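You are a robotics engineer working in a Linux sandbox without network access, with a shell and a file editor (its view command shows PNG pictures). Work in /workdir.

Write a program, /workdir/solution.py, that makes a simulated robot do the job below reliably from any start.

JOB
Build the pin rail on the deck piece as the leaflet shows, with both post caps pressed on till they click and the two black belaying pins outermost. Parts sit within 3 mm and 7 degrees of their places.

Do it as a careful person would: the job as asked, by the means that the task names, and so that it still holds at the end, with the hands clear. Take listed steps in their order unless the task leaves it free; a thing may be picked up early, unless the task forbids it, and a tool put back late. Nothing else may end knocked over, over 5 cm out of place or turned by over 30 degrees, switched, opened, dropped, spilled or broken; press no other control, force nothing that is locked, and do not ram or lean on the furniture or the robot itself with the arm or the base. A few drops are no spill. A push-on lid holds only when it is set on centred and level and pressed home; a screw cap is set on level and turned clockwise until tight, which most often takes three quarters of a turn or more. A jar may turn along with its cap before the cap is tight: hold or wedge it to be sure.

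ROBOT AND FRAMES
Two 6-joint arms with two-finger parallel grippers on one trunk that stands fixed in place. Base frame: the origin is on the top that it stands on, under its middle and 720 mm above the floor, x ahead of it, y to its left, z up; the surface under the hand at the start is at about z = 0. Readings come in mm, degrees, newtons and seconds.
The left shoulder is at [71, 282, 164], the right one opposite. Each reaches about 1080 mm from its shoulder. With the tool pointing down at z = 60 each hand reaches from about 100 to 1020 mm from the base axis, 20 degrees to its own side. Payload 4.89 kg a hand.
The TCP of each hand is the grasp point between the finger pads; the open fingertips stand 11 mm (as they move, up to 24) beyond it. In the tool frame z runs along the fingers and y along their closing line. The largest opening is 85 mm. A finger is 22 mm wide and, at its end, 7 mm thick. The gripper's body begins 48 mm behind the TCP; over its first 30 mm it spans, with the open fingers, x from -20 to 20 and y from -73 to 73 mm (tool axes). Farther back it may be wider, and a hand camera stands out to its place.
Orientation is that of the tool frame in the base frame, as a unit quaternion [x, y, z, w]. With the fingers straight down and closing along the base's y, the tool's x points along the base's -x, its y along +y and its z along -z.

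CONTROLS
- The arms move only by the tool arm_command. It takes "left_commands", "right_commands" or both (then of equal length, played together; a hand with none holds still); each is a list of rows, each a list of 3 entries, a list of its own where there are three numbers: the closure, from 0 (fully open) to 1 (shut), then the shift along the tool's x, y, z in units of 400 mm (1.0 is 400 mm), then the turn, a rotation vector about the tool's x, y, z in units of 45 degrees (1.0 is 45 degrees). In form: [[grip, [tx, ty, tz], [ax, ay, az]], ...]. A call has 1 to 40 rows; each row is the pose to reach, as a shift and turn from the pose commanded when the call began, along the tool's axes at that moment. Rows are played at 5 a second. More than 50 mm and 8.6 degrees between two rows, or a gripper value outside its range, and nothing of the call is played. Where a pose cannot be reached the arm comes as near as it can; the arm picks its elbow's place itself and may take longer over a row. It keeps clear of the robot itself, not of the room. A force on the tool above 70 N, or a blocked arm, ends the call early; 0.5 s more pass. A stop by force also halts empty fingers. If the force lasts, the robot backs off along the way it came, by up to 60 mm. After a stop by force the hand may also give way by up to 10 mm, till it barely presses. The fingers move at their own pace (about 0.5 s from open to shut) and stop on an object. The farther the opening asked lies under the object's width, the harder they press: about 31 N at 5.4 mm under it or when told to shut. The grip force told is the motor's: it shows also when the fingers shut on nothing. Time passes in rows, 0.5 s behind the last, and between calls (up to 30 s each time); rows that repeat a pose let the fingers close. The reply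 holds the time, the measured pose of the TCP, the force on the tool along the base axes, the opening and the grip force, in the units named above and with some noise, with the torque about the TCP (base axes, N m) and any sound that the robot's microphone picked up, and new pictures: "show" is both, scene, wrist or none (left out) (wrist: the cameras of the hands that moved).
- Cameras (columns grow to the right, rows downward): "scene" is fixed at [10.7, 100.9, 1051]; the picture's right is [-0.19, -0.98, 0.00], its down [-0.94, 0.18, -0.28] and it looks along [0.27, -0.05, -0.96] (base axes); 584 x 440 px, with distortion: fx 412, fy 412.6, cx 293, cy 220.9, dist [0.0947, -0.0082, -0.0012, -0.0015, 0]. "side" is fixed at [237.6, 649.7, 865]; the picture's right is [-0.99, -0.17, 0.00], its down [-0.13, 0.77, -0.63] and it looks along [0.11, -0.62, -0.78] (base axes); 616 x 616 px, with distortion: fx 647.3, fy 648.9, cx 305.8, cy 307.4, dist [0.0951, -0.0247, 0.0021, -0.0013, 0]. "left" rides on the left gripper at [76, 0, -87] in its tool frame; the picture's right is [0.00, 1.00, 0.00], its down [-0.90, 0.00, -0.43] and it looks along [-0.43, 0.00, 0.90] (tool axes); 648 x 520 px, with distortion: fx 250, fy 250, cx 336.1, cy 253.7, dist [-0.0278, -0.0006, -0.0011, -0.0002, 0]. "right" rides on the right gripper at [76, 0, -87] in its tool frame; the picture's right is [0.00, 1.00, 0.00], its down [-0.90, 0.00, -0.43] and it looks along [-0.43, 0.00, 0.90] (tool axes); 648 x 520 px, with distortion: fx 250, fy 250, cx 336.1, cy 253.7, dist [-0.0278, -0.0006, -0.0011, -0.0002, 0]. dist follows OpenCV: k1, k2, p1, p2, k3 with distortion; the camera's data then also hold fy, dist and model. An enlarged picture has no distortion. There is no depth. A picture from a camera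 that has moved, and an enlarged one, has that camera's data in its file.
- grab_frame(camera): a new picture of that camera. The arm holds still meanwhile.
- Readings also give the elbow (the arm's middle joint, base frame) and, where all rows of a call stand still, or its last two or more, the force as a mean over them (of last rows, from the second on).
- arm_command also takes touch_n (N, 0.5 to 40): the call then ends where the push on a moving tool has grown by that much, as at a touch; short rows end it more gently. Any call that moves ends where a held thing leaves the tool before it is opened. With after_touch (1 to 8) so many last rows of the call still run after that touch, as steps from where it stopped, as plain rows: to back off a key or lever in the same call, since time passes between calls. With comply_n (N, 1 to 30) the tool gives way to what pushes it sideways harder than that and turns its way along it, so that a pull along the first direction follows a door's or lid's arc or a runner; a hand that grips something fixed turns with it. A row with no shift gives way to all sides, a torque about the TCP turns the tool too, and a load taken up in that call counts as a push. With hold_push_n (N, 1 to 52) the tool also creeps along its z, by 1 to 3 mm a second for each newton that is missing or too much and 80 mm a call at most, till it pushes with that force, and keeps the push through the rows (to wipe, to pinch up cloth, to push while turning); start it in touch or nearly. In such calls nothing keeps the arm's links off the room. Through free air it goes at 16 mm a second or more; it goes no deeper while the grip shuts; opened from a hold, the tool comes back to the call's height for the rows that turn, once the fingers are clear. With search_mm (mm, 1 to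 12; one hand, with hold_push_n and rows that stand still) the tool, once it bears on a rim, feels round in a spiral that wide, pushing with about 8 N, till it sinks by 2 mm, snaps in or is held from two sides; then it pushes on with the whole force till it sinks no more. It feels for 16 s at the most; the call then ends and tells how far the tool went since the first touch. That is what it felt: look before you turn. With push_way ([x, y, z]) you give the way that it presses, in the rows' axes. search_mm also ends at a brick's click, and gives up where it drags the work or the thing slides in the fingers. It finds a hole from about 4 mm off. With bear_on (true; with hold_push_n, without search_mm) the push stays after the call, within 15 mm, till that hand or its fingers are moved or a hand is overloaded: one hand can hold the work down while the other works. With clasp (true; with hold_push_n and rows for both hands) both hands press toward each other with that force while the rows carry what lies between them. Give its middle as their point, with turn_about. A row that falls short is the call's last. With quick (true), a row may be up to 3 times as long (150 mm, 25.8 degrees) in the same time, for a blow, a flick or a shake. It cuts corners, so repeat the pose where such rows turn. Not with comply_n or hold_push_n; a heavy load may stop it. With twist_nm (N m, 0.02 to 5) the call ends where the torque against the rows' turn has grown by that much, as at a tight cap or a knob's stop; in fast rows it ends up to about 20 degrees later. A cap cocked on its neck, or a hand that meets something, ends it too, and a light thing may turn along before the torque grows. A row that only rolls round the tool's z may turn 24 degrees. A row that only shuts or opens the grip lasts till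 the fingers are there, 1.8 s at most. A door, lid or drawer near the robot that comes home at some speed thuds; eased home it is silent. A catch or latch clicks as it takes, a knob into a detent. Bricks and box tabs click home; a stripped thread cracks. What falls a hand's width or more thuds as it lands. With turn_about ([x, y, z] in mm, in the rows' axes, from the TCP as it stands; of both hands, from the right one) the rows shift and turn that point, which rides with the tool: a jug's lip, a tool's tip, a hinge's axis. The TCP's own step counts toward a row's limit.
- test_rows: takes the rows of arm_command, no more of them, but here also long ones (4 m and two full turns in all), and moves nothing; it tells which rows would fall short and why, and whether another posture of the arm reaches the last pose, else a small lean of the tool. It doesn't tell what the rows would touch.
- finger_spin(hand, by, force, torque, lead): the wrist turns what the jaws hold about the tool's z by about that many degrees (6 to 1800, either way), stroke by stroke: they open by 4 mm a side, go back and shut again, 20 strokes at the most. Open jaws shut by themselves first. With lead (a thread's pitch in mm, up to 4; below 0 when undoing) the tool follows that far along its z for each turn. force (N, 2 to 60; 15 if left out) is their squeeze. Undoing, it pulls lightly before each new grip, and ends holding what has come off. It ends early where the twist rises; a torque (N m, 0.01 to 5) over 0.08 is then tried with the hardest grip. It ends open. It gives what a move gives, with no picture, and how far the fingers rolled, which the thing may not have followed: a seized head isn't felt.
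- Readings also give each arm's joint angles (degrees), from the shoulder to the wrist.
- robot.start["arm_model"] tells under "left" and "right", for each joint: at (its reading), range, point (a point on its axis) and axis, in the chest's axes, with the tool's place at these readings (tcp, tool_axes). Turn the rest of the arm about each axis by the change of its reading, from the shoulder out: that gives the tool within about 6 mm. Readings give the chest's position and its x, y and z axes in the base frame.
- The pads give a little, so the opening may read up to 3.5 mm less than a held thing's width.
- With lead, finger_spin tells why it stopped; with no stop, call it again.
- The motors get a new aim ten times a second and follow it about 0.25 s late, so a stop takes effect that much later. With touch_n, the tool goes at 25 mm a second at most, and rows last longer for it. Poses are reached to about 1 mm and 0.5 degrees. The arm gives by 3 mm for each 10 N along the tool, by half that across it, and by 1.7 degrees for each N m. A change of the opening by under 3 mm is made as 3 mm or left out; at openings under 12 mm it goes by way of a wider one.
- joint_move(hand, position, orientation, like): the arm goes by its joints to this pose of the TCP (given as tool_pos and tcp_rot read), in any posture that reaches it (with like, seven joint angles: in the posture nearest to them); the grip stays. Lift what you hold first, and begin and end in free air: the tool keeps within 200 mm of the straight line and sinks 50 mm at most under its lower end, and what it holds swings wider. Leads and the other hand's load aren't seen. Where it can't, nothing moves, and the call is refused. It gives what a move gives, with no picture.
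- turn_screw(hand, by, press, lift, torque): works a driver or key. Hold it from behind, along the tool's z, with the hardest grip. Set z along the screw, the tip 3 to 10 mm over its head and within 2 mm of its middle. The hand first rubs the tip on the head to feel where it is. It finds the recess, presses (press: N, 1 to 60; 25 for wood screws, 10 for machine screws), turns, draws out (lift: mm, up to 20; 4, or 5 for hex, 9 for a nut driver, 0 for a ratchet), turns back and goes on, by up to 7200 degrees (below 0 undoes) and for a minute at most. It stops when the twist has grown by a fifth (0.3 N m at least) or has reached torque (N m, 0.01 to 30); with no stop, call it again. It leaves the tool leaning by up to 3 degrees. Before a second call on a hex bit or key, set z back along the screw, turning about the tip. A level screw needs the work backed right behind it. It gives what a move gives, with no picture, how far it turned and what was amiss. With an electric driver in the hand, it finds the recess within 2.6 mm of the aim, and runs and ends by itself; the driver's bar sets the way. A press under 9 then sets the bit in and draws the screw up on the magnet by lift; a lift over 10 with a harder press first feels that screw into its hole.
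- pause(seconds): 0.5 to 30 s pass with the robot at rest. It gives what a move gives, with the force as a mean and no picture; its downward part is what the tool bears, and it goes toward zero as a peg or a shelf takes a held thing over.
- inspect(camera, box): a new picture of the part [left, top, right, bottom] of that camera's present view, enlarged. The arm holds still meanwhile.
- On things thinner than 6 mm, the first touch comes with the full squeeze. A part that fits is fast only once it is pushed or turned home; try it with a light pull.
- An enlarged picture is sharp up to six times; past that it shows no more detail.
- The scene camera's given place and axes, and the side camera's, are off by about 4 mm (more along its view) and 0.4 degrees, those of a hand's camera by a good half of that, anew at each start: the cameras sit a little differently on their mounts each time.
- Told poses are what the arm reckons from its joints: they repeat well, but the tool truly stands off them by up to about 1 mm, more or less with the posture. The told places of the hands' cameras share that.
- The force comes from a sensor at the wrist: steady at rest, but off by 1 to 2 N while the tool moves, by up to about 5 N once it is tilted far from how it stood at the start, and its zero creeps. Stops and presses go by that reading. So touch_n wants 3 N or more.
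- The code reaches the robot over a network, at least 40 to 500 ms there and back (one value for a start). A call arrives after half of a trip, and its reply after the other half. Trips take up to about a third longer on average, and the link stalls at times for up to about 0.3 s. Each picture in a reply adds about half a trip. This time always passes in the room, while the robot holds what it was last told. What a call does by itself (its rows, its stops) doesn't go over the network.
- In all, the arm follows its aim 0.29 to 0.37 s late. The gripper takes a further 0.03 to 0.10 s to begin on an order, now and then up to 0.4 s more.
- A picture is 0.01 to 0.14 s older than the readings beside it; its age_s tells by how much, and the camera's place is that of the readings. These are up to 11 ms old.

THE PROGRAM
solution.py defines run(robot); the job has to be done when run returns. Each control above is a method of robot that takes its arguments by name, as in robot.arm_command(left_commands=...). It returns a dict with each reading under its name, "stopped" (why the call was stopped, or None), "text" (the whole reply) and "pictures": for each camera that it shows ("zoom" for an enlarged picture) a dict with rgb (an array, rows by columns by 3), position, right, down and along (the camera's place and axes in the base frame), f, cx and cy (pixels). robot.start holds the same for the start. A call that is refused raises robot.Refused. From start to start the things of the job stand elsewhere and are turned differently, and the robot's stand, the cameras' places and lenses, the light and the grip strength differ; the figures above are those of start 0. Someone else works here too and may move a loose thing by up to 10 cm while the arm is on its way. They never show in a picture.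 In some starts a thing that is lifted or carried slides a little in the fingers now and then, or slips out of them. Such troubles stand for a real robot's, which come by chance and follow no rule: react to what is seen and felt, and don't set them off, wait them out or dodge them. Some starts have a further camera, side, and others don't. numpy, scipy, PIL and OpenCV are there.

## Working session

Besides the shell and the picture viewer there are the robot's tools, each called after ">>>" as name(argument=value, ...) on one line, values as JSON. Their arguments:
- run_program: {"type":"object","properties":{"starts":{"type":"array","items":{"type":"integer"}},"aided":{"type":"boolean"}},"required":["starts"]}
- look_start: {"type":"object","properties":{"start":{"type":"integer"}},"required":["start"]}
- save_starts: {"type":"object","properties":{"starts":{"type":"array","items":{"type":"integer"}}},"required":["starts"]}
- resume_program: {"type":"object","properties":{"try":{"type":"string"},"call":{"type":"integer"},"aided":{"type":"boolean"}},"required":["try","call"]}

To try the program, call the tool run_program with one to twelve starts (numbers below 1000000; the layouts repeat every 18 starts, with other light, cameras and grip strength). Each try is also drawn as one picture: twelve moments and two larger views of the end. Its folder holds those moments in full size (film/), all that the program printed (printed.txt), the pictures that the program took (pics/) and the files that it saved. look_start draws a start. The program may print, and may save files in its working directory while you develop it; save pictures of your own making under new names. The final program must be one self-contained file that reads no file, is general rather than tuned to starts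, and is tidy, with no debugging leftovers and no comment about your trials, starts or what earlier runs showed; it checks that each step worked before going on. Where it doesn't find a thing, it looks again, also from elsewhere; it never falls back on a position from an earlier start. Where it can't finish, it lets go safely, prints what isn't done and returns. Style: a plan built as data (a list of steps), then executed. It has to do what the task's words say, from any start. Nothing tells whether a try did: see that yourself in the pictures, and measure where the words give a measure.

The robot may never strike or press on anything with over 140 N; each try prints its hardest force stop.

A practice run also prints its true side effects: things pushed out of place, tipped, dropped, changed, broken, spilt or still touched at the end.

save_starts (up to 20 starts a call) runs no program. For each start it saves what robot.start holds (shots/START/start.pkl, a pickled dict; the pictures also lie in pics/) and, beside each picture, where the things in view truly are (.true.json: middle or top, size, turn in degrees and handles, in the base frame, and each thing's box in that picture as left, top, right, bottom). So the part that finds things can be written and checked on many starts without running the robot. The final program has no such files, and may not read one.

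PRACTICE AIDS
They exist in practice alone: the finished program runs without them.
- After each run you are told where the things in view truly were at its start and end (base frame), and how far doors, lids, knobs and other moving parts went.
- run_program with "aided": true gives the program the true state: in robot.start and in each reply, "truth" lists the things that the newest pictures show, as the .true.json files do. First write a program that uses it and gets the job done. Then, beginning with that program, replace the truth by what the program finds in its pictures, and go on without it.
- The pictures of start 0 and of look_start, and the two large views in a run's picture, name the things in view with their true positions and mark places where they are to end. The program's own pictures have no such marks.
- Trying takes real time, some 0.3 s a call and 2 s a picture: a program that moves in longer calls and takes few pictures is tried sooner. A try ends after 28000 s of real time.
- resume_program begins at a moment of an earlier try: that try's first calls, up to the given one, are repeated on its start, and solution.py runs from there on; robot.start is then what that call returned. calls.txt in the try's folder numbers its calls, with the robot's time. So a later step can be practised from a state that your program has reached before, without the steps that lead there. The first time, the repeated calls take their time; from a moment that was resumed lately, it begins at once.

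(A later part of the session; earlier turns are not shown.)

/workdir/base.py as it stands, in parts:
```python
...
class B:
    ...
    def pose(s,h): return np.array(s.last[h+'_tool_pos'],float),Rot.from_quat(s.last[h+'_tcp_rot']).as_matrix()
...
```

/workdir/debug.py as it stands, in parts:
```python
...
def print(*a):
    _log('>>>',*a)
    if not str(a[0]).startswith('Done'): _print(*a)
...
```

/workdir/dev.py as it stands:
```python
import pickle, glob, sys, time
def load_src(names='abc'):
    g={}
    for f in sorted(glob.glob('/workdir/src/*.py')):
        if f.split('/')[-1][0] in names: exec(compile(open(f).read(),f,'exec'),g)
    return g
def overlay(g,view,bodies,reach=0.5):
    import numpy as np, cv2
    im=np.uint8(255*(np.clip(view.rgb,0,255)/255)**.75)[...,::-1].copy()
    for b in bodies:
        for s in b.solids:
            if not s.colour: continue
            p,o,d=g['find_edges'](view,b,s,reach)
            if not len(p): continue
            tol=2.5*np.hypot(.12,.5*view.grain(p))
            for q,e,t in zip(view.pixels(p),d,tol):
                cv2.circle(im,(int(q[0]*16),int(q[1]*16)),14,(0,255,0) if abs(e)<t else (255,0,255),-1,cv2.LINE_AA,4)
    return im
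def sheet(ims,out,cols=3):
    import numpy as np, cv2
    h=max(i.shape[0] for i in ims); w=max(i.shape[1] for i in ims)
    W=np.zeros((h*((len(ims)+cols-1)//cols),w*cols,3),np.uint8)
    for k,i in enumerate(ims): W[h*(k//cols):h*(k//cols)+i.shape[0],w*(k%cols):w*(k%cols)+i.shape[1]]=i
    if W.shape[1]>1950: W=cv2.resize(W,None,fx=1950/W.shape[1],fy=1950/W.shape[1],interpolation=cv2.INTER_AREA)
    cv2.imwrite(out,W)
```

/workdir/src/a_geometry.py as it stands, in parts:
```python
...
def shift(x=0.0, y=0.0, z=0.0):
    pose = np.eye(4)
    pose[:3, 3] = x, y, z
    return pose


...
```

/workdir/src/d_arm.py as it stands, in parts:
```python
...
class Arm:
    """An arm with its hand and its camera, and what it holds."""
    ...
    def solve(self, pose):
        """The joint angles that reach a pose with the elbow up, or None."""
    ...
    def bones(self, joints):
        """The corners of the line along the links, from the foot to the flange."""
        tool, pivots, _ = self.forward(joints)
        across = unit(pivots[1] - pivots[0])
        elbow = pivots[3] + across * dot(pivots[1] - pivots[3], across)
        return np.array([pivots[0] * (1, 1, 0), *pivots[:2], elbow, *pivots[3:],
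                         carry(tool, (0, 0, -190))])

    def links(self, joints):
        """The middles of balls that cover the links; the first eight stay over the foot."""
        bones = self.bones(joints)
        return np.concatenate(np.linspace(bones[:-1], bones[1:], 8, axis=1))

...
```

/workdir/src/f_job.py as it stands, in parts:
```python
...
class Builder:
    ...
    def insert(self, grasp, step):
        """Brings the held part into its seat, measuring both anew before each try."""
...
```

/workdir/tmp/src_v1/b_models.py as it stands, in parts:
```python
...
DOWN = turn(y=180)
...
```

>>> run_program(starts=[0,1,2,3,4,5], aided=true)

```text
start 0: the program ran to its end; ended at 4 s after 2 calls; force stops 0; side effects: none; picture: runs/012_start0/film.png
truly, at the start (base frame, mm): bitt post middle [390.0, 175.0, 60.0], turned -90.0 degrees; bitt post middle [390.0, 230.0, 60.0], turned -90.0 degrees; pin rail middle [199.0, 226.0, 13.0], turned -105.0 degrees; iron belaying pin middle [395.0, -230.0, 40.0], turned -90.0 degrees; wooden belaying pin middle [395.0, -175.0, 40.0], turned -90.0 degrees; wooden belaying pin middle [330.0, -175.0, 40.0], turned -90.0 degrees; wooden belaying pin middle [330.0, -230.0, 40.0], turned -90.0 degrees; wooden belaying pin middle [265.0, -230.0, 40.0], turned -90.0 degrees; iron belaying pin middle [265.0, -175.0, 40.0], turned -90.0 degrees; post cap middle [313.0, 272.0, 12.0], turned -152.0 degrees; post cap middle [450.0, 243.0, 21.0], turned 130.0 degrees; pin rail leaflet middle [593.0, 20.0, 133.0], turned -90.0 degrees; deck piece middle [330.0, 0.0, 22.0], turned -90.0 degrees; pin rail board middle [340.0, 0.0, 16.0], turned -90.0 degrees
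truly, at the end (base frame, mm): bitt post middle [390.0, 175.0, 60.0], turned -90.0 degrees; bitt post middle [390.0, 230.0, 60.0], turned -90.0 degrees; pin rail middle [199.0, 226.0, 13.0], turned -105.0 degrees; iron belaying pin middle [395.0, -230.0, 40.0], turned -90.0 degrees; wooden belaying pin middle [395.0, -175.0, 40.0], turned -90.0 degrees; wooden belaying pin middle [330.0, -175.0, 40.0], turned -90.0 degrees; wooden belaying pin middle [330.0, -230.0, 40.0], turned -90.0 degrees; wooden belaying pin middle [265.0, -230.0, 40.0], turned -90.0 degrees; iron belaying pin middle [265.0, -175.0, 40.0], turned -90.0 degrees; post cap middle [313.0, 272.0, 12.0], turned -152.0 degrees; post cap middle [450.0, 243.0, 21.0], turned 130.0 degrees; pin rail leaflet middle [593.0, 20.0, 133.0], turned -90.0 degrees; deck piece middle [330.0, 0.0, 22.0], turned -90.0 degrees; pin rail board middle [340.0, 0.0, 16.0], turned -90.0 degrees
Stopping: the right hand finds no free way
Not done: set the right post, set the left post, lay the rail, set the right cap, set the left cap, press the right cap, press the left cap, set a black pin in hole 1, set a wooden pin in hole 2, set a wooden pin in hole 3, set a wooden pin in hole 4, set a wooden pin in hole 5, set a black pin in hole 6

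start 1: the program ran to its end; ended at 1841 s after 1155 calls; force stops 0; side effects: none; picture: runs/012_start1/film.png
truly, at the start (base frame, mm): bitt post middle [390.0, 125.0, 60.0], turned -90.0 degrees; bitt post middle [390.0, 180.0, 60.0], turned -90.0 degrees; pin rail middle [243.0, -50.0, 16.0], turned -90.0 degrees; iron belaying pin middle [395.0, -280.0, 40.0], turned -90.0 degrees; wooden belaying pin middle [395.0, -225.0, 40.0], turned -90.0 degrees; wooden belaying pin middle [330.0, -225.0, 40.0], turned -90.0 degrees; wooden belaying pin middle [330.0, -280.0, 40.0], turned -90.0 degrees; wooden belaying pin middle [265.0, -280.0, 40.0], turned -90.0 degrees; iron belaying pin middle [265.0, -225.0, 40.0], turned -90.0 degrees; post cap middle [432.0, 176.0, 21.0], turned 145.0 degrees; post cap middle [256.0, 125.0, 21.0], turned 5.0 degrees; pin rail leaflet middle [593.0, -31.0, 133.0], turned -87.0 degrees; deck piece middle [330.0, -50.0, 22.0], turned -90.0 degrees; pin rail board middle [340.0, -50.0, 16.0], turned -90.0 degrees
truly, at the end (base frame, mm): bitt post middle [330.0, -154.0, 71.0], turned -90.0 degrees; bitt post middle [330.0, 54.0, 71.0], turned -90.0 degrees; pin rail middle [330.0, -50.0, 107.0], turned -90.0 degrees; iron belaying pin middle [395.0, -280.0, 40.0], turned -90.0 degrees; wooden belaying pin middle [395.0, -225.0, 40.0], turned -90.0 degrees; wooden belaying pin middle [330.0, -225.0, 40.0], turned -90.0 degrees; wooden belaying pin middle [330.0, -280.0, 40.0], turned -90.0 degrees; wooden belaying pin middle [265.0, -280.0, 40.0], turned -90.0 degrees; iron belaying pin middle [265.0, -225.0, 40.0], turned -90.0 degrees; post cap middle [432.0, 176.0, 21.0], turned 145.0 degrees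; post cap middle [256.0, 125.0, 21.0], turned 5.0 degrees
Trouble with 'set the right cap': no loose cap is to be seen
Trouble with 'set the right cap': no loose cap is to be seen
Trouble with 'set the right cap': no loose cap is to be seen
Trouble with 'set the right cap': no loose cap is to be seen
Trouble with 'set the right cap': no loose cap is to be seen
Trouble with 'set the left cap': no loose cap is to be seen
Trouble with 'set the left cap': no loose cap is to be seen
Trouble with 'set the left cap': no loose cap is to be seen
Trouble with 'set the left cap': no loose cap is to be seen
Trouble with 'set the left cap': no loose cap is to be seen
Trouble with 'set the right cap': no loose cap is to be seen
Trouble with 'set the right cap': no loose cap is to be seen
Trouble with 'set the right cap': no loose cap is to be seen
Trouble with 'set the right cap': no loose cap is to be seen
Trouble with 'set the right cap': no loose cap is to be seen
Trouble with 'set the left cap': no loose cap is to be seen
Trouble with 'set the left cap': no loose cap is to be seen
Trouble with 'set the left cap': no loose cap is to be seen
Trouble with 'set the left cap': no loose cap is to be seen
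Trouble with 'set the left cap': no loose cap is to be seen
Trouble with 'set the right cap': no loose cap is to be seen
Trouble with 'set the right cap': no loose cap is to be seen
Trouble with 'set the right cap': no loose cap is to be seen
Trouble with 'set the right cap': no loose cap is to be seen
Trouble with 'set the right cap': no loose cap is to be seen
Trouble with 'set the left cap': no loose cap is to be seen
Trouble with 'set the left cap': no loose cap is to be seen
Trouble with 'set the left cap': no loose cap is to be seen
Trouble with 'set the left cap': no loose cap is to be seen
Trouble with 'set the left cap': no loose cap is to be seen
Not done: set the right cap, set the left cap, press the right cap, press the left cap, set a black pin in hole 1, set a wooden pin in hole 2, set a wooden pin in hole 3, set a wooden pin in hole 4, set a wooden pin in hole 5, set a black pin in hole 6

start 2: the program ran to its end; ended at 491 s after 305 calls; force stops 0; side effects: none; picture: runs/012_start2/film.png
truly, at the start (base frame, mm): bitt post middle [390.0, 125.0, 60.0], turned -90.0 degrees; bitt post middle [390.0, 180.0, 60.0], turned -90.0 degrees; pin rail middle [202.0, -171.0, 13.0], turned -85.0 degrees; iron belaying pin middle [395.0, -280.0, 40.0], turned -90.0 degrees; wooden belaying pin middle [395.0, -225.0, 40.0], turned -90.0 degrees; wooden belaying pin middle [330.0, -225.0, 40.0], turned -90.0 degrees; wooden belaying pin middle [330.0, -280.0, 40.0], turned -90.0 degrees; wooden belaying pin middle [265.0, -280.0, 40.0], turned -90.0 degrees; iron belaying pin middle [265.0, -225.0, 40.0], turned -90.0 degrees; post cap middle [220.0, 142.0, 21.0], turned 147.0 degrees; post cap middle [319.0, 205.0, 21.0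], turned 45.0 degrees; pin rail leaflet middle [611.0, -38.0, 133.0], turned -92.0 degrees; deck piece middle [330.0, -50.0, 22.0], turned -90.0 degrees; pin rail board middle [340.0, -50.0, 16.0], turned -90.0 degrees
truly, at the end (base frame, mm): bitt post middle [330.0, -153.0, 71.0], turned -90.0 degrees; bitt post middle [330.0, 55.0, 71.0], turned -90.0 degrees; pin rail middle [331.0, -49.0, 107.0], turned -90.0 degrees; iron belaying pin middle [331.0, -119.0, 113.0], turned -150.0 degrees; wooden belaying pin middle [331.0, -91.0, 113.0], turned -150.0 degrees; wooden belaying pin middle [331.0, -63.0, 113.0], turned -150.0 degrees; wooden belaying pin middle [331.0, -35.0, 113.0], turned -150.0 degrees; wooden belaying pin middle [331.0, -7.0, 113.0], turned -29.0 degrees; iron belaying pin middle [331.0, 21.0, 113.0], turned -30.0 degrees; post cap middle [330.0, -153.0, 126.0], turned 149.0 degrees; post cap middle [330.0, 55.0, 126.0], turned 45.0 degrees
The pin rail is built.

start 3: the program ran to its end; ended at 6 s after 2 calls; force stops 0; side effects: none; picture: runs/012_start3/film.png
truly, at the start (base frame, mm): bitt post middle [290.0, 175.0, 60.0], turned -90.0 degrees; bitt post middle [290.0, 230.0, 60.0], turned -90.0 degrees; pin rail middle [141.0, 90.0, 16.0], turned 88.0 degrees; iron belaying pin middle [295.0, -230.0, 40.0], turned -90.0 degrees; wooden belaying pin middle [295.0, -175.0, 40.0], turned -90.0 degrees; wooden belaying pin middle [230.0, -175.0, 40.0], turned -90.0 degrees; wooden belaying pin middle [230.0, -230.0, 40.0], turned -90.0 degrees; wooden belaying pin middle [165.0, -230.0, 40.0], turned -90.0 degrees; iron belaying pin middle [165.0, -175.0, 40.0], turned -90.0 degrees; post cap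 middle [225.0, 190.0, 21.0], turned 137.0 degrees; post cap middle [251.0, 274.0, 12.0], turned -141.0 degrees; pin rail leaflet middle [531.0, -27.0, 133.0], turned -91.0 degrees; deck piece middle [230.0, 0.0, 22.0], turned -90.0 degrees; pin rail board middle [240.0, 0.0, 16.0], turned -90.0 degrees
truly, at the end (base frame, mm): bitt post middle [290.0, 175.0, 60.0], turned -90.0 degrees; bitt post middle [290.0, 230.0, 60.0], turned -90.0 degrees; pin rail middle [141.0, 90.0, 16.0], turned 88.0 degrees; iron belaying pin middle [295.0, -230.0, 40.0], turned -90.0 degrees; wooden belaying pin middle [295.0, -175.0, 40.0], turned -90.0 degrees; wooden belaying pin middle [230.0, -175.0, 40.0], turned -90.0 degrees; wooden belaying pin middle [230.0, -230.0, 40.0], turned -90.0 degrees; wooden belaying pin middle [165.0, -230.0, 40.0], turned -90.0 degrees; iron belaying pin middle [165.0, -175.0, 40.0], turned -90.0 degrees; post cap middle [225.0, 190.0, 21.0], turned 137.0 degrees; post cap middle [251.0, 274.0, 12.0], turned -141.0 degrees; pin rail leaflet middle [531.0, -27.0, 133.0], turned -91.0 degrees
Stopping: the right hand finds no free way
Not done: set the right post, set the left post, lay the rail, set the right cap, set the left cap, press the right cap, press the left cap, set a black pin in hole 1, set a wooden pin in hole 2, set a wooden pin in hole 3, set a wooden pin in hole 4, set a wooden pin in hole 5, set a black pin in hole 6

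start 4: the program ran to its end; ended at 5 s after 2 calls; force stops 0; side effects: none; picture: runs/012_start4/film.png
truly, at the start (base frame, mm): bitt post middle [390.0, 175.0, 60.0], turned -90.0 degrees; bitt post middle [390.0, 230.0, 60.0], turned -90.0 degrees; pin rail middle [202.0, 36.0, 15.0], turned 120.0 degrees; iron belaying pin middle [395.0, -230.0, 40.0], turned -90.0 degrees; wooden belaying pin middle [395.0, -175.0, 40.0], turned -90.0 degrees; wooden belaying pin middle [330.0, -175.0, 40.0], turned -90.0 degrees; wooden belaying pin middle [330.0, -230.0, 40.0], turned -90.0 degrees; wooden belaying pin middle [265.0, -230.0, 40.0], turned -90.0 degrees; iron belaying pin middle [265.0, -175.0, 40.0], turned -90.0 degrees; post cap middle [344.0, 274.0, 12.0], turned -67.0 degrees; post cap middle [337.0, 228.0, 21.0], turned 99.0 degrees; pin rail leaflet middle [613.0, -18.0, 133.0], turned -87.0 degrees; deck piece middle [330.0, 0.0, 22.0], turned -90.0 degrees
truly, at the end (base frame, mm): bitt post middle [390.0, 175.0, 60.0], turned -90.0 degrees; bitt post middle [390.0, 230.0, 60.0], turned -90.0 degrees; pin rail middle [202.0, 36.0, 15.0], turned 120.0 degrees; iron belaying pin middle [395.0, -230.0, 40.0], turned -90.0 degrees; wooden belaying pin middle [395.0, -175.0, 40.0], turned -90.0 degrees; wooden belaying pin middle [330.0, -175.0, 40.0], turned -90.0 degrees; wooden belaying pin middle [330.0, -230.0, 40.0], turned -90.0 degrees; wooden belaying pin middle [265.0, -230.0, 40.0], turned -90.0 degrees; iron belaying pin middle [265.0, -175.0, 40.0], turned -90.0 degrees; post cap middle [344.0, 274.0, 12.0], turned -67.0 degrees; post cap middle [337.0, 228.0, 21.0], turned 99.0 degrees; pin rail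 leaflet middle [613.0, -18.0, 133.0], turned -87.0 degrees
Stopping: the right hand finds no free way
Not done: set the right post, set the left post, lay the rail, set the right cap, set the left cap, press the right cap, press the left cap, set a black pin in hole 1, set a wooden pin in hole 2, set a wooden pin in hole 3, set a wooden pin in hole 4, set a wooden pin in hole 5, set a black pin in hole 6

start 5: the program ran to its end; ended at 1292 s after 750 calls; force stops 0; side effects: none; picture: runs/012_start5/film.png
truly, at the start (base frame, mm): bitt post middle [390.0, 125.0, 60.0], turned -90.0 degrees; bitt post middle [390.0, 180.0, 60.0], turned -90.0 degrees; pin rail middle [211.0, -44.0, 16.0], turned 117.0 degrees; iron belaying pin middle [395.0, -280.0, 40.0], turned -90.0 degrees; wooden belaying pin middle [395.0, -225.0, 40.0], turned -90.0 degrees; wooden belaying pin middle [330.0, -225.0, 40.0], turned -90.0 degrees; wooden belaying pin middle [330.0, -280.0, 40.0], turned -90.0 degrees; wooden belaying pin middle [265.0, -280.0, 40.0], turned -90.0 degrees; iron belaying pin middle [265.0, -225.0, 40.0], turned -90.0 degrees; post cap middle [184.0, 201.0, 9.0], turned -102.0 degrees; post cap middle [258.0, 189.0, 21.0], turned -34.0 degrees; pin rail leaflet middle [593.0, -44.0, 133.0], turned -87.0 degrees; deck piece middle [330.0, -50.0, 22.0], turned -90.0 degrees; pin rail board middle [340.0, -50.0, 16.0], turned -90.0 degrees
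truly, at the end (base frame, mm): bitt post middle [330.0, -154.0, 71.0], turned -90.0 degrees; bitt post middle [330.0, 54.0, 71.0], turned -90.0 degrees; pin rail middle [330.0, -50.0, 107.0], turned 90.0 degrees; iron belaying pin middle [395.0, -280.0, 40.0], turned -90.0 degrees; wooden belaying pin middle [395.0, -225.0, 40.0], turned -90.0 degrees; wooden belaying pin middle [330.0, -225.0, 40.0], turned -90.0 degrees; wooden belaying pin middle [330.0, -280.0, 40.0], turned -90.0 degrees; wooden belaying pin middle [265.0, -280.0, 40.0], turned -90.0 degrees; iron belaying pin middle [265.0, -225.0, 40.0], turned -90.0 degrees; post cap middle [284.0, 147.0, 18.0], turned -78.0 degrees; post cap middle [329.0, -154.0, 128.0], turned -34.0 degrees; pin rail leaflet middle [593.0, -44.0, 133.0], turned -87.0 degrees
Trouble with 'set the left cap': the cap does not come to lie handily
Trouble with 'set the left cap': no loose cap is to be seen
Trouble with 'set the left cap': no loose cap is to be seen
Trouble with 'set the left cap': no loose cap is to be seen
Trouble with 'set the left cap': no loose cap is to be seen
Trouble with 'set the left cap': no loose cap is to be seen
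Trouble with 'set the left cap': no loose cap is to be seen
Trouble with 'set the left cap': no loose cap is to be seen
Trouble with 'set the left cap': no loose cap is to be seen
Trouble with 'set the left cap': no loose cap is to be seen
Trouble with 'set the left cap': no loose cap is to be seen
Trouble with 'set the left cap': no loose cap is to be seen
Trouble with 'set the left cap': no loose cap is to be seen
Trouble with 'set the left cap': no loose cap is to be seen
Trouble with 'set the left cap': no loose cap is to be seen
Not done: set the left cap, press the right cap, press the left cap, set a black pin in hole 1, set a wooden pin in hole 2, set a wooden pin in hole 3, set a wooden pin in hole 4, set a wooden pin in hole 5, set a black pin in hole 6
```

```bash
cd /workdir; cat > tmp/park.py <<'E'
import sys; sys.path.insert(0,'/workdir')
from offl import *
g=load_src('abcdef'); globals().update({k:v for k,v in g.items() if k[0]!='_'})
np.set_printoptions(precision=0,suppress=True,linewidth=150)
class R: pass
for s in range(18):
    r=R(); r.start=pickle.load(open(f'shots/{s}/start.pkl','rb'))
    a=Arm(r,'right'); out=[]
    for y in (-305,-340,-380):
        j=a.solve(shift(540,y,370)@DOWN); out.append(a.links(j)[:,1].min())
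    print(s,a.pose[:3,3],a.links(a.joints)[:,1].min().round(),np.array(out))
print(a.bones(j))
E
python3 tmp/park.py; grep -E "locate|blobs.*cap|calib" runs/012_start1/log.txt | head -24 | cut -c1-220; grep -E "locate|GRIP|TRANS|>>>|calib|track cap|heard" runs/012_start5/log.txt | head -40 | cut -c1-230
```

```text
0 [ 537. -159.  329.] -420.0 [-428. -455. -485.]
1 [ 602. -400.  276.] -502.0 [-428. -455. -484.]
2 [ 503. -455.  296.] -535.0 [-428. -455. -485.]
3 [ 517. -217.  298.] -420.0 [-428. -455. -485.]
4 [ 576. -228.  334.] -420.0 [-428. -455. -485.]
5 [ 483. -372.  300.] -476.0 [-428. -455. -485.]
6 [ 678. -417.  272.] -520.0 [-428. -455. -484.]
7 [556. -77. 349.] -420.0 [-428. -455. -485.]
8 [ 493. -269.  308.] -420.0 [-428. -455. -485.]
9 [ 608. -216.  328.] -420.0 [-428. -455. -485.]
10 [ 548. -120.  255.] -420.0 [-428. -455. -485.]
11 [ 482. -287.  335.] -420.0 [-428. -455. -485.]
12 [ 628. -429.  356.] -527.0 [-428. -455. -485.]
13 [ 507. -240.  315.] -420.0 [-428. -455. -485.]
14 [ 550. -108.  327.] -420.0 [-428. -455. -485.]
15 [553. -97. 266.] -420.0 [-428. -455. -485.]
16 [ 626. -200.  312.] -420.0 [-428. -455. -485.]
17 [ 570. -181.  306.] -420.0 [-428. -455. -485.]
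[[  60. -420.    0.]
 [  60. -420.  164.]
 [  87. -285.  164.]
 [  59. -279.  588.]
 [  34. -408.  588.]
 [ 417. -485.  612.]
 [ 442. -360.  612.]
 [ 540. -380.  512.]
 [ 540. -380.  560.]]
[6 8s] calibrated left 0.91 [-1.39  1.87 -2.68] [ 0.06 -0.03  0.14] deck [330.43 -49.77  35.02] [-0.02  0.02  0.01] leaflet [596.54 -31.36] Palette(board=array([0.01, 0.04], dtype=float32), gain=np.float64(1.189718322957
[12 17s]   blobs 9 cap []
[12 17s]   blobs 12 cap []
[18 28s] locate rail [243. -65.  20.] 2.4s [244.2 -50.   16.5] [244.2 -50.   16.5] z[ 0. -1. -0.] x[ 0.02 -0.    1.  ] q 0.97 fill 0.82 err [1.2 0.  0.5]
[30 50s]   blobs 21 cap []
[30 50s]   blobs 24 cap []
[30 50s]   blobs 27 cap []
[30 50s]   blobs 30 cap [(-0.66, [224.0, -9.0])]
[42 72s]   blobs 33 cap []
[42 72s]   blobs 36 cap []
[42 72s]   blobs 39 cap []
[42 72s]   blobs 42 cap []
[48 82s]   blobs 45 cap []
[48 82s]   blobs 48 cap []
[60 99s]   blobs 51 cap []
[60 99s]   blobs 54 cap []
[60 99s]   blobs 57 cap []
[60 99s]   blobs 60 cap []
[72 120s]   blobs 63 cap []
[72 120s]   blobs 66 cap []
[72 120s]   blobs 69 cap []
[72 120s]   blobs 72 cap []
[97 165s]   blobs 94 cap []
[97 165s]   blobs 97 cap []
[6 9s] calibrated left 0.92 [ 0.48  1.25 -1.93] [0.07 0.06 0.03] deck [329.5  -49.95  34.98] [-0.03  0.05 -0.12] leaflet [591.5  -47.98] Palette(board=array([-0.09, -0.  ], dtype=float32), gain=np.float64(1.0151377527644658), ligh
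[18 30s] locate rail [203. -30.  20.] 2.8s [210.3 -43.9  15.5] [210.3 -43.9  15.5] z[-0.45  0.89 -0.06] x[ 0.15  0.01 -0.99] q 0.98 fill 0.93 err [-0.7  0.1 -0.5]
[24 43s] locate cap [186. 198.  20.] 0.6s [184.2 201.1   6.7] [195.6 197.8   9.5] z[-0.93  0.27 -0.23] x[ 0.2  -0.13 -0.97] q 0.93 fill 0.91 err [ 0.2  0.1 -2.3]
[30 52s] locate cap [257. 188.  20.] 0.6s [257.7 189.   19.6] [257.8 189.2   7.4] z[-0.01 -0.01  1.  ] x[ 1.   -0.01  0.01] q 0.87 fill 0.99 err [-0.3  0.  -1.4]
[32 52s] GRIP set the right post 0.1s left tool [389.4 125.2  88.8] z[ 0. -0. -1.] x[-1. -0. -0.] grip [-0.   0.  80.1] z[ 0.  0. -1.] x[-1.  0. -0.] 22 34
[51 90s] >>> Done: set the right post
[53 90s] GRIP set the left post 0.1s left tool [389.4 180.   88.8] z[ 0.  0. -1.] x[-1.  0. -0.] grip [-0.   0.  80.1] z[ 0.  0. -1.] x[-1.  0. -0.] 22 42
[72 128s] >>> Done: set the left post
[74 128s] GRIP lay the rail 0.1s left tool [207.5 -44.1  34.1] z[ 0.15  0.01 -0.99] x[-0.45  0.89 -0.06] grip [-18.8   0.    0. ] z[ 1. -0. -0.] x[ 0. -0.  1.] 26 46
[93 169s] >>> Done: lay the rail
[95 169s] GRIP set the right cap 0.1s left tool [257.6 188.8  36.5] z[ 0.01  0.01 -1.  ] x[-1.    0.01 -0.01] grip [-0.   0.  29.1] z[ 0.  0. -1.] x[-1.  0. -0.] 20 40
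[97 176s] track cap q 0.89 fill 1.00 [258.6 189.4  20.2] err [ 0.6  0.4 -0.8] inhand [-0.33 -0.26 88.66] [ -0.87   0.41 -57.29]
[107 197s] track cap q 0.98 fill 1.00 [ 329.5 -153.2  154.7] err [ 0.5  0.8 -0.3] inhand [ 0.11 -0.04 29.05] [ -0.24   0.37 -57.29]
[112 206s] track cap q 0.96 fill 1.00 [ 329.9 -153.5  127.3] err [0.9 0.5 0.3] inhand [ 0.17 -0.05 28.87] [ -0.15   0.42 -57.29]
[115 210s] >>> Done: set the right cap
[115 210s] GRIP set the left cap 0.1s None
[117 210s] TRANSFER set the left cap 1.7s left tool [190.9 200.5  28.2] z[-0.04 -0.05 -1.  ] x[-0.96  0.29  0.03] grip [-19.5   0.    0.8] z[ 0.97 -0.    0.26] x[-0.26  0.    0.97] 20 40 to [296.6 146.7  19. ] z[-0.96  0.28  0.  ]
[119 219s] track cap q 0.85 fill 0.87 [185.2 200.9   6.7] err [ 1.2 -0.1 -2.3] inhand [-9.27  0.44 77.25] [55.31  0.23 14.95]
[135 252s] locate cap [284. 151.  17.] 0.6s [285.7 153.1  16.3] [297.4 149.8  15.4] z[-0.96  0.27  0.07] x[-0.08 -0.03 -1.  ] q 0.81 fill 0.96 err [ 0.7  0.1 -2.7]
[135 252s] GRIP set the left cap 0.6s None
[137 252s] TRANSFER set the left cap 4.2s left tool [293.4 152.   35.9] z[-0.08 -0.03 -1.  ] x[-0.96  0.27  0.07] grip [-20.1   0.    6. ] z[ 1. -0. -0.] x[ 0. -0.  1.] 20 40 to [296.6 146.8  19. ] z[-0.96  0.27  0.  ] x[-0.01 -0.
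[139 262s] track cap q 0.87 fill 1.00 [286.4 152.8  16.4] err [ 1.4 -0.2 -2.6] inhand [-10.7   -0.11  79.71] [57.29 -0.54  0.06]
[155 294s] locate cap [285. 150.  17.] 0.5s [282.5 144.1  16.4] [294.2 140.8  15.5] z[-0.96  0.27  0.07] x[-0.08 -0.03 -1.  ] q 0.80 fill 0.95 err [ 0.5  0.1 -2.6]
[155 294s] GRIP set the left cap 0.6s None
[160 294s] TRANSFER set the left cap 4.0s left tool [290.2 143.   36. ] z[-0.08 -0.03 -1.  ] x[-0.96  0.27  0.07] grip [-20.1   0.    6. ] z[ 1. -0. -0.] x[ 0. -0.  1.] 20 40 to [296.6 146.8  19. ] z[-0.96  0.27  0.  ] x[-0.02 -0.
[162 305s] track cap q 0.88 fill 1.00 [283.6 143.9  16.4] err [ 1.6 -0.1 -2.6] inhand [-11.1    0.3   80.35] [57.29 -0.7   0.27]
[172 328s] >>> Trouble with 'set the left cap': the cap does not come to lie handily
[179 338s] locate cap [285. 150.  17.] 0.6s [282.5 151.6  15.7] [294.  148.7  18.7] z[-0.94  0.24 -0.25] x[ 0.24 -0.04 -0.97] q 0.84 fill 0.94 err [ 0.5  0.6 -2.3]
[179 338s] GRIP set the left cap 0.1s None
[186 348s] TRANSFER set the left cap 2.6s right tool [288.5 149.7  37.4] z[-0.01  0.02 -1.  ] x[ 0.97 -0.24 -0.01] grip [-19.5   0.    0.8] z[0.97 0.   0.26] x[ 0.26  0.   -0.97] 20 40 to [296.7 147.1  19. ] z[-0.97  0.25  0.  ] x
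[190 354s] calibrated right 0.89 [ 1.16 -0.81 -2.37] [ 0.02  0.02 -0.08] deck [330.24 -50.36  34.98] [-0.03  0.05 -0.12] leaflet [591.8  -47.94] Palette(board=array([0.01, 0.02], dtype=float32), gain=np.float64(1.0430748492411377)
[193 365s] track cap q 0.98 fill 0.99 [280.6 150.8  16.5] err [-1.4 -0.2 -1.5] inhand [ 4.67 -0.32 78.18] [-55.43  -0.36  14.48]
[240 454s] >>> Trouble with 'set the left cap': no loose cap is to be seen
[272 507s] >>> Trouble with 'set the left cap': no loose cap is to be seen
[313 573s] locate cap [ 297. -283.   20.] 1.4s None
[313 573s] >>> Trouble with 'set the left cap': no loose cap is to be seen
[338 614s] locate cap [ 364. -234.   20.] 0.5s None
[351 636s] >>> Trouble with 'set the left cap': no loose cap is to be seen
[399 715s] locate cap [ 325. -270.   20.] 0.9s None
[402 720s] >>> Trouble with 'set the left cap': no loose cap is to be seen
```

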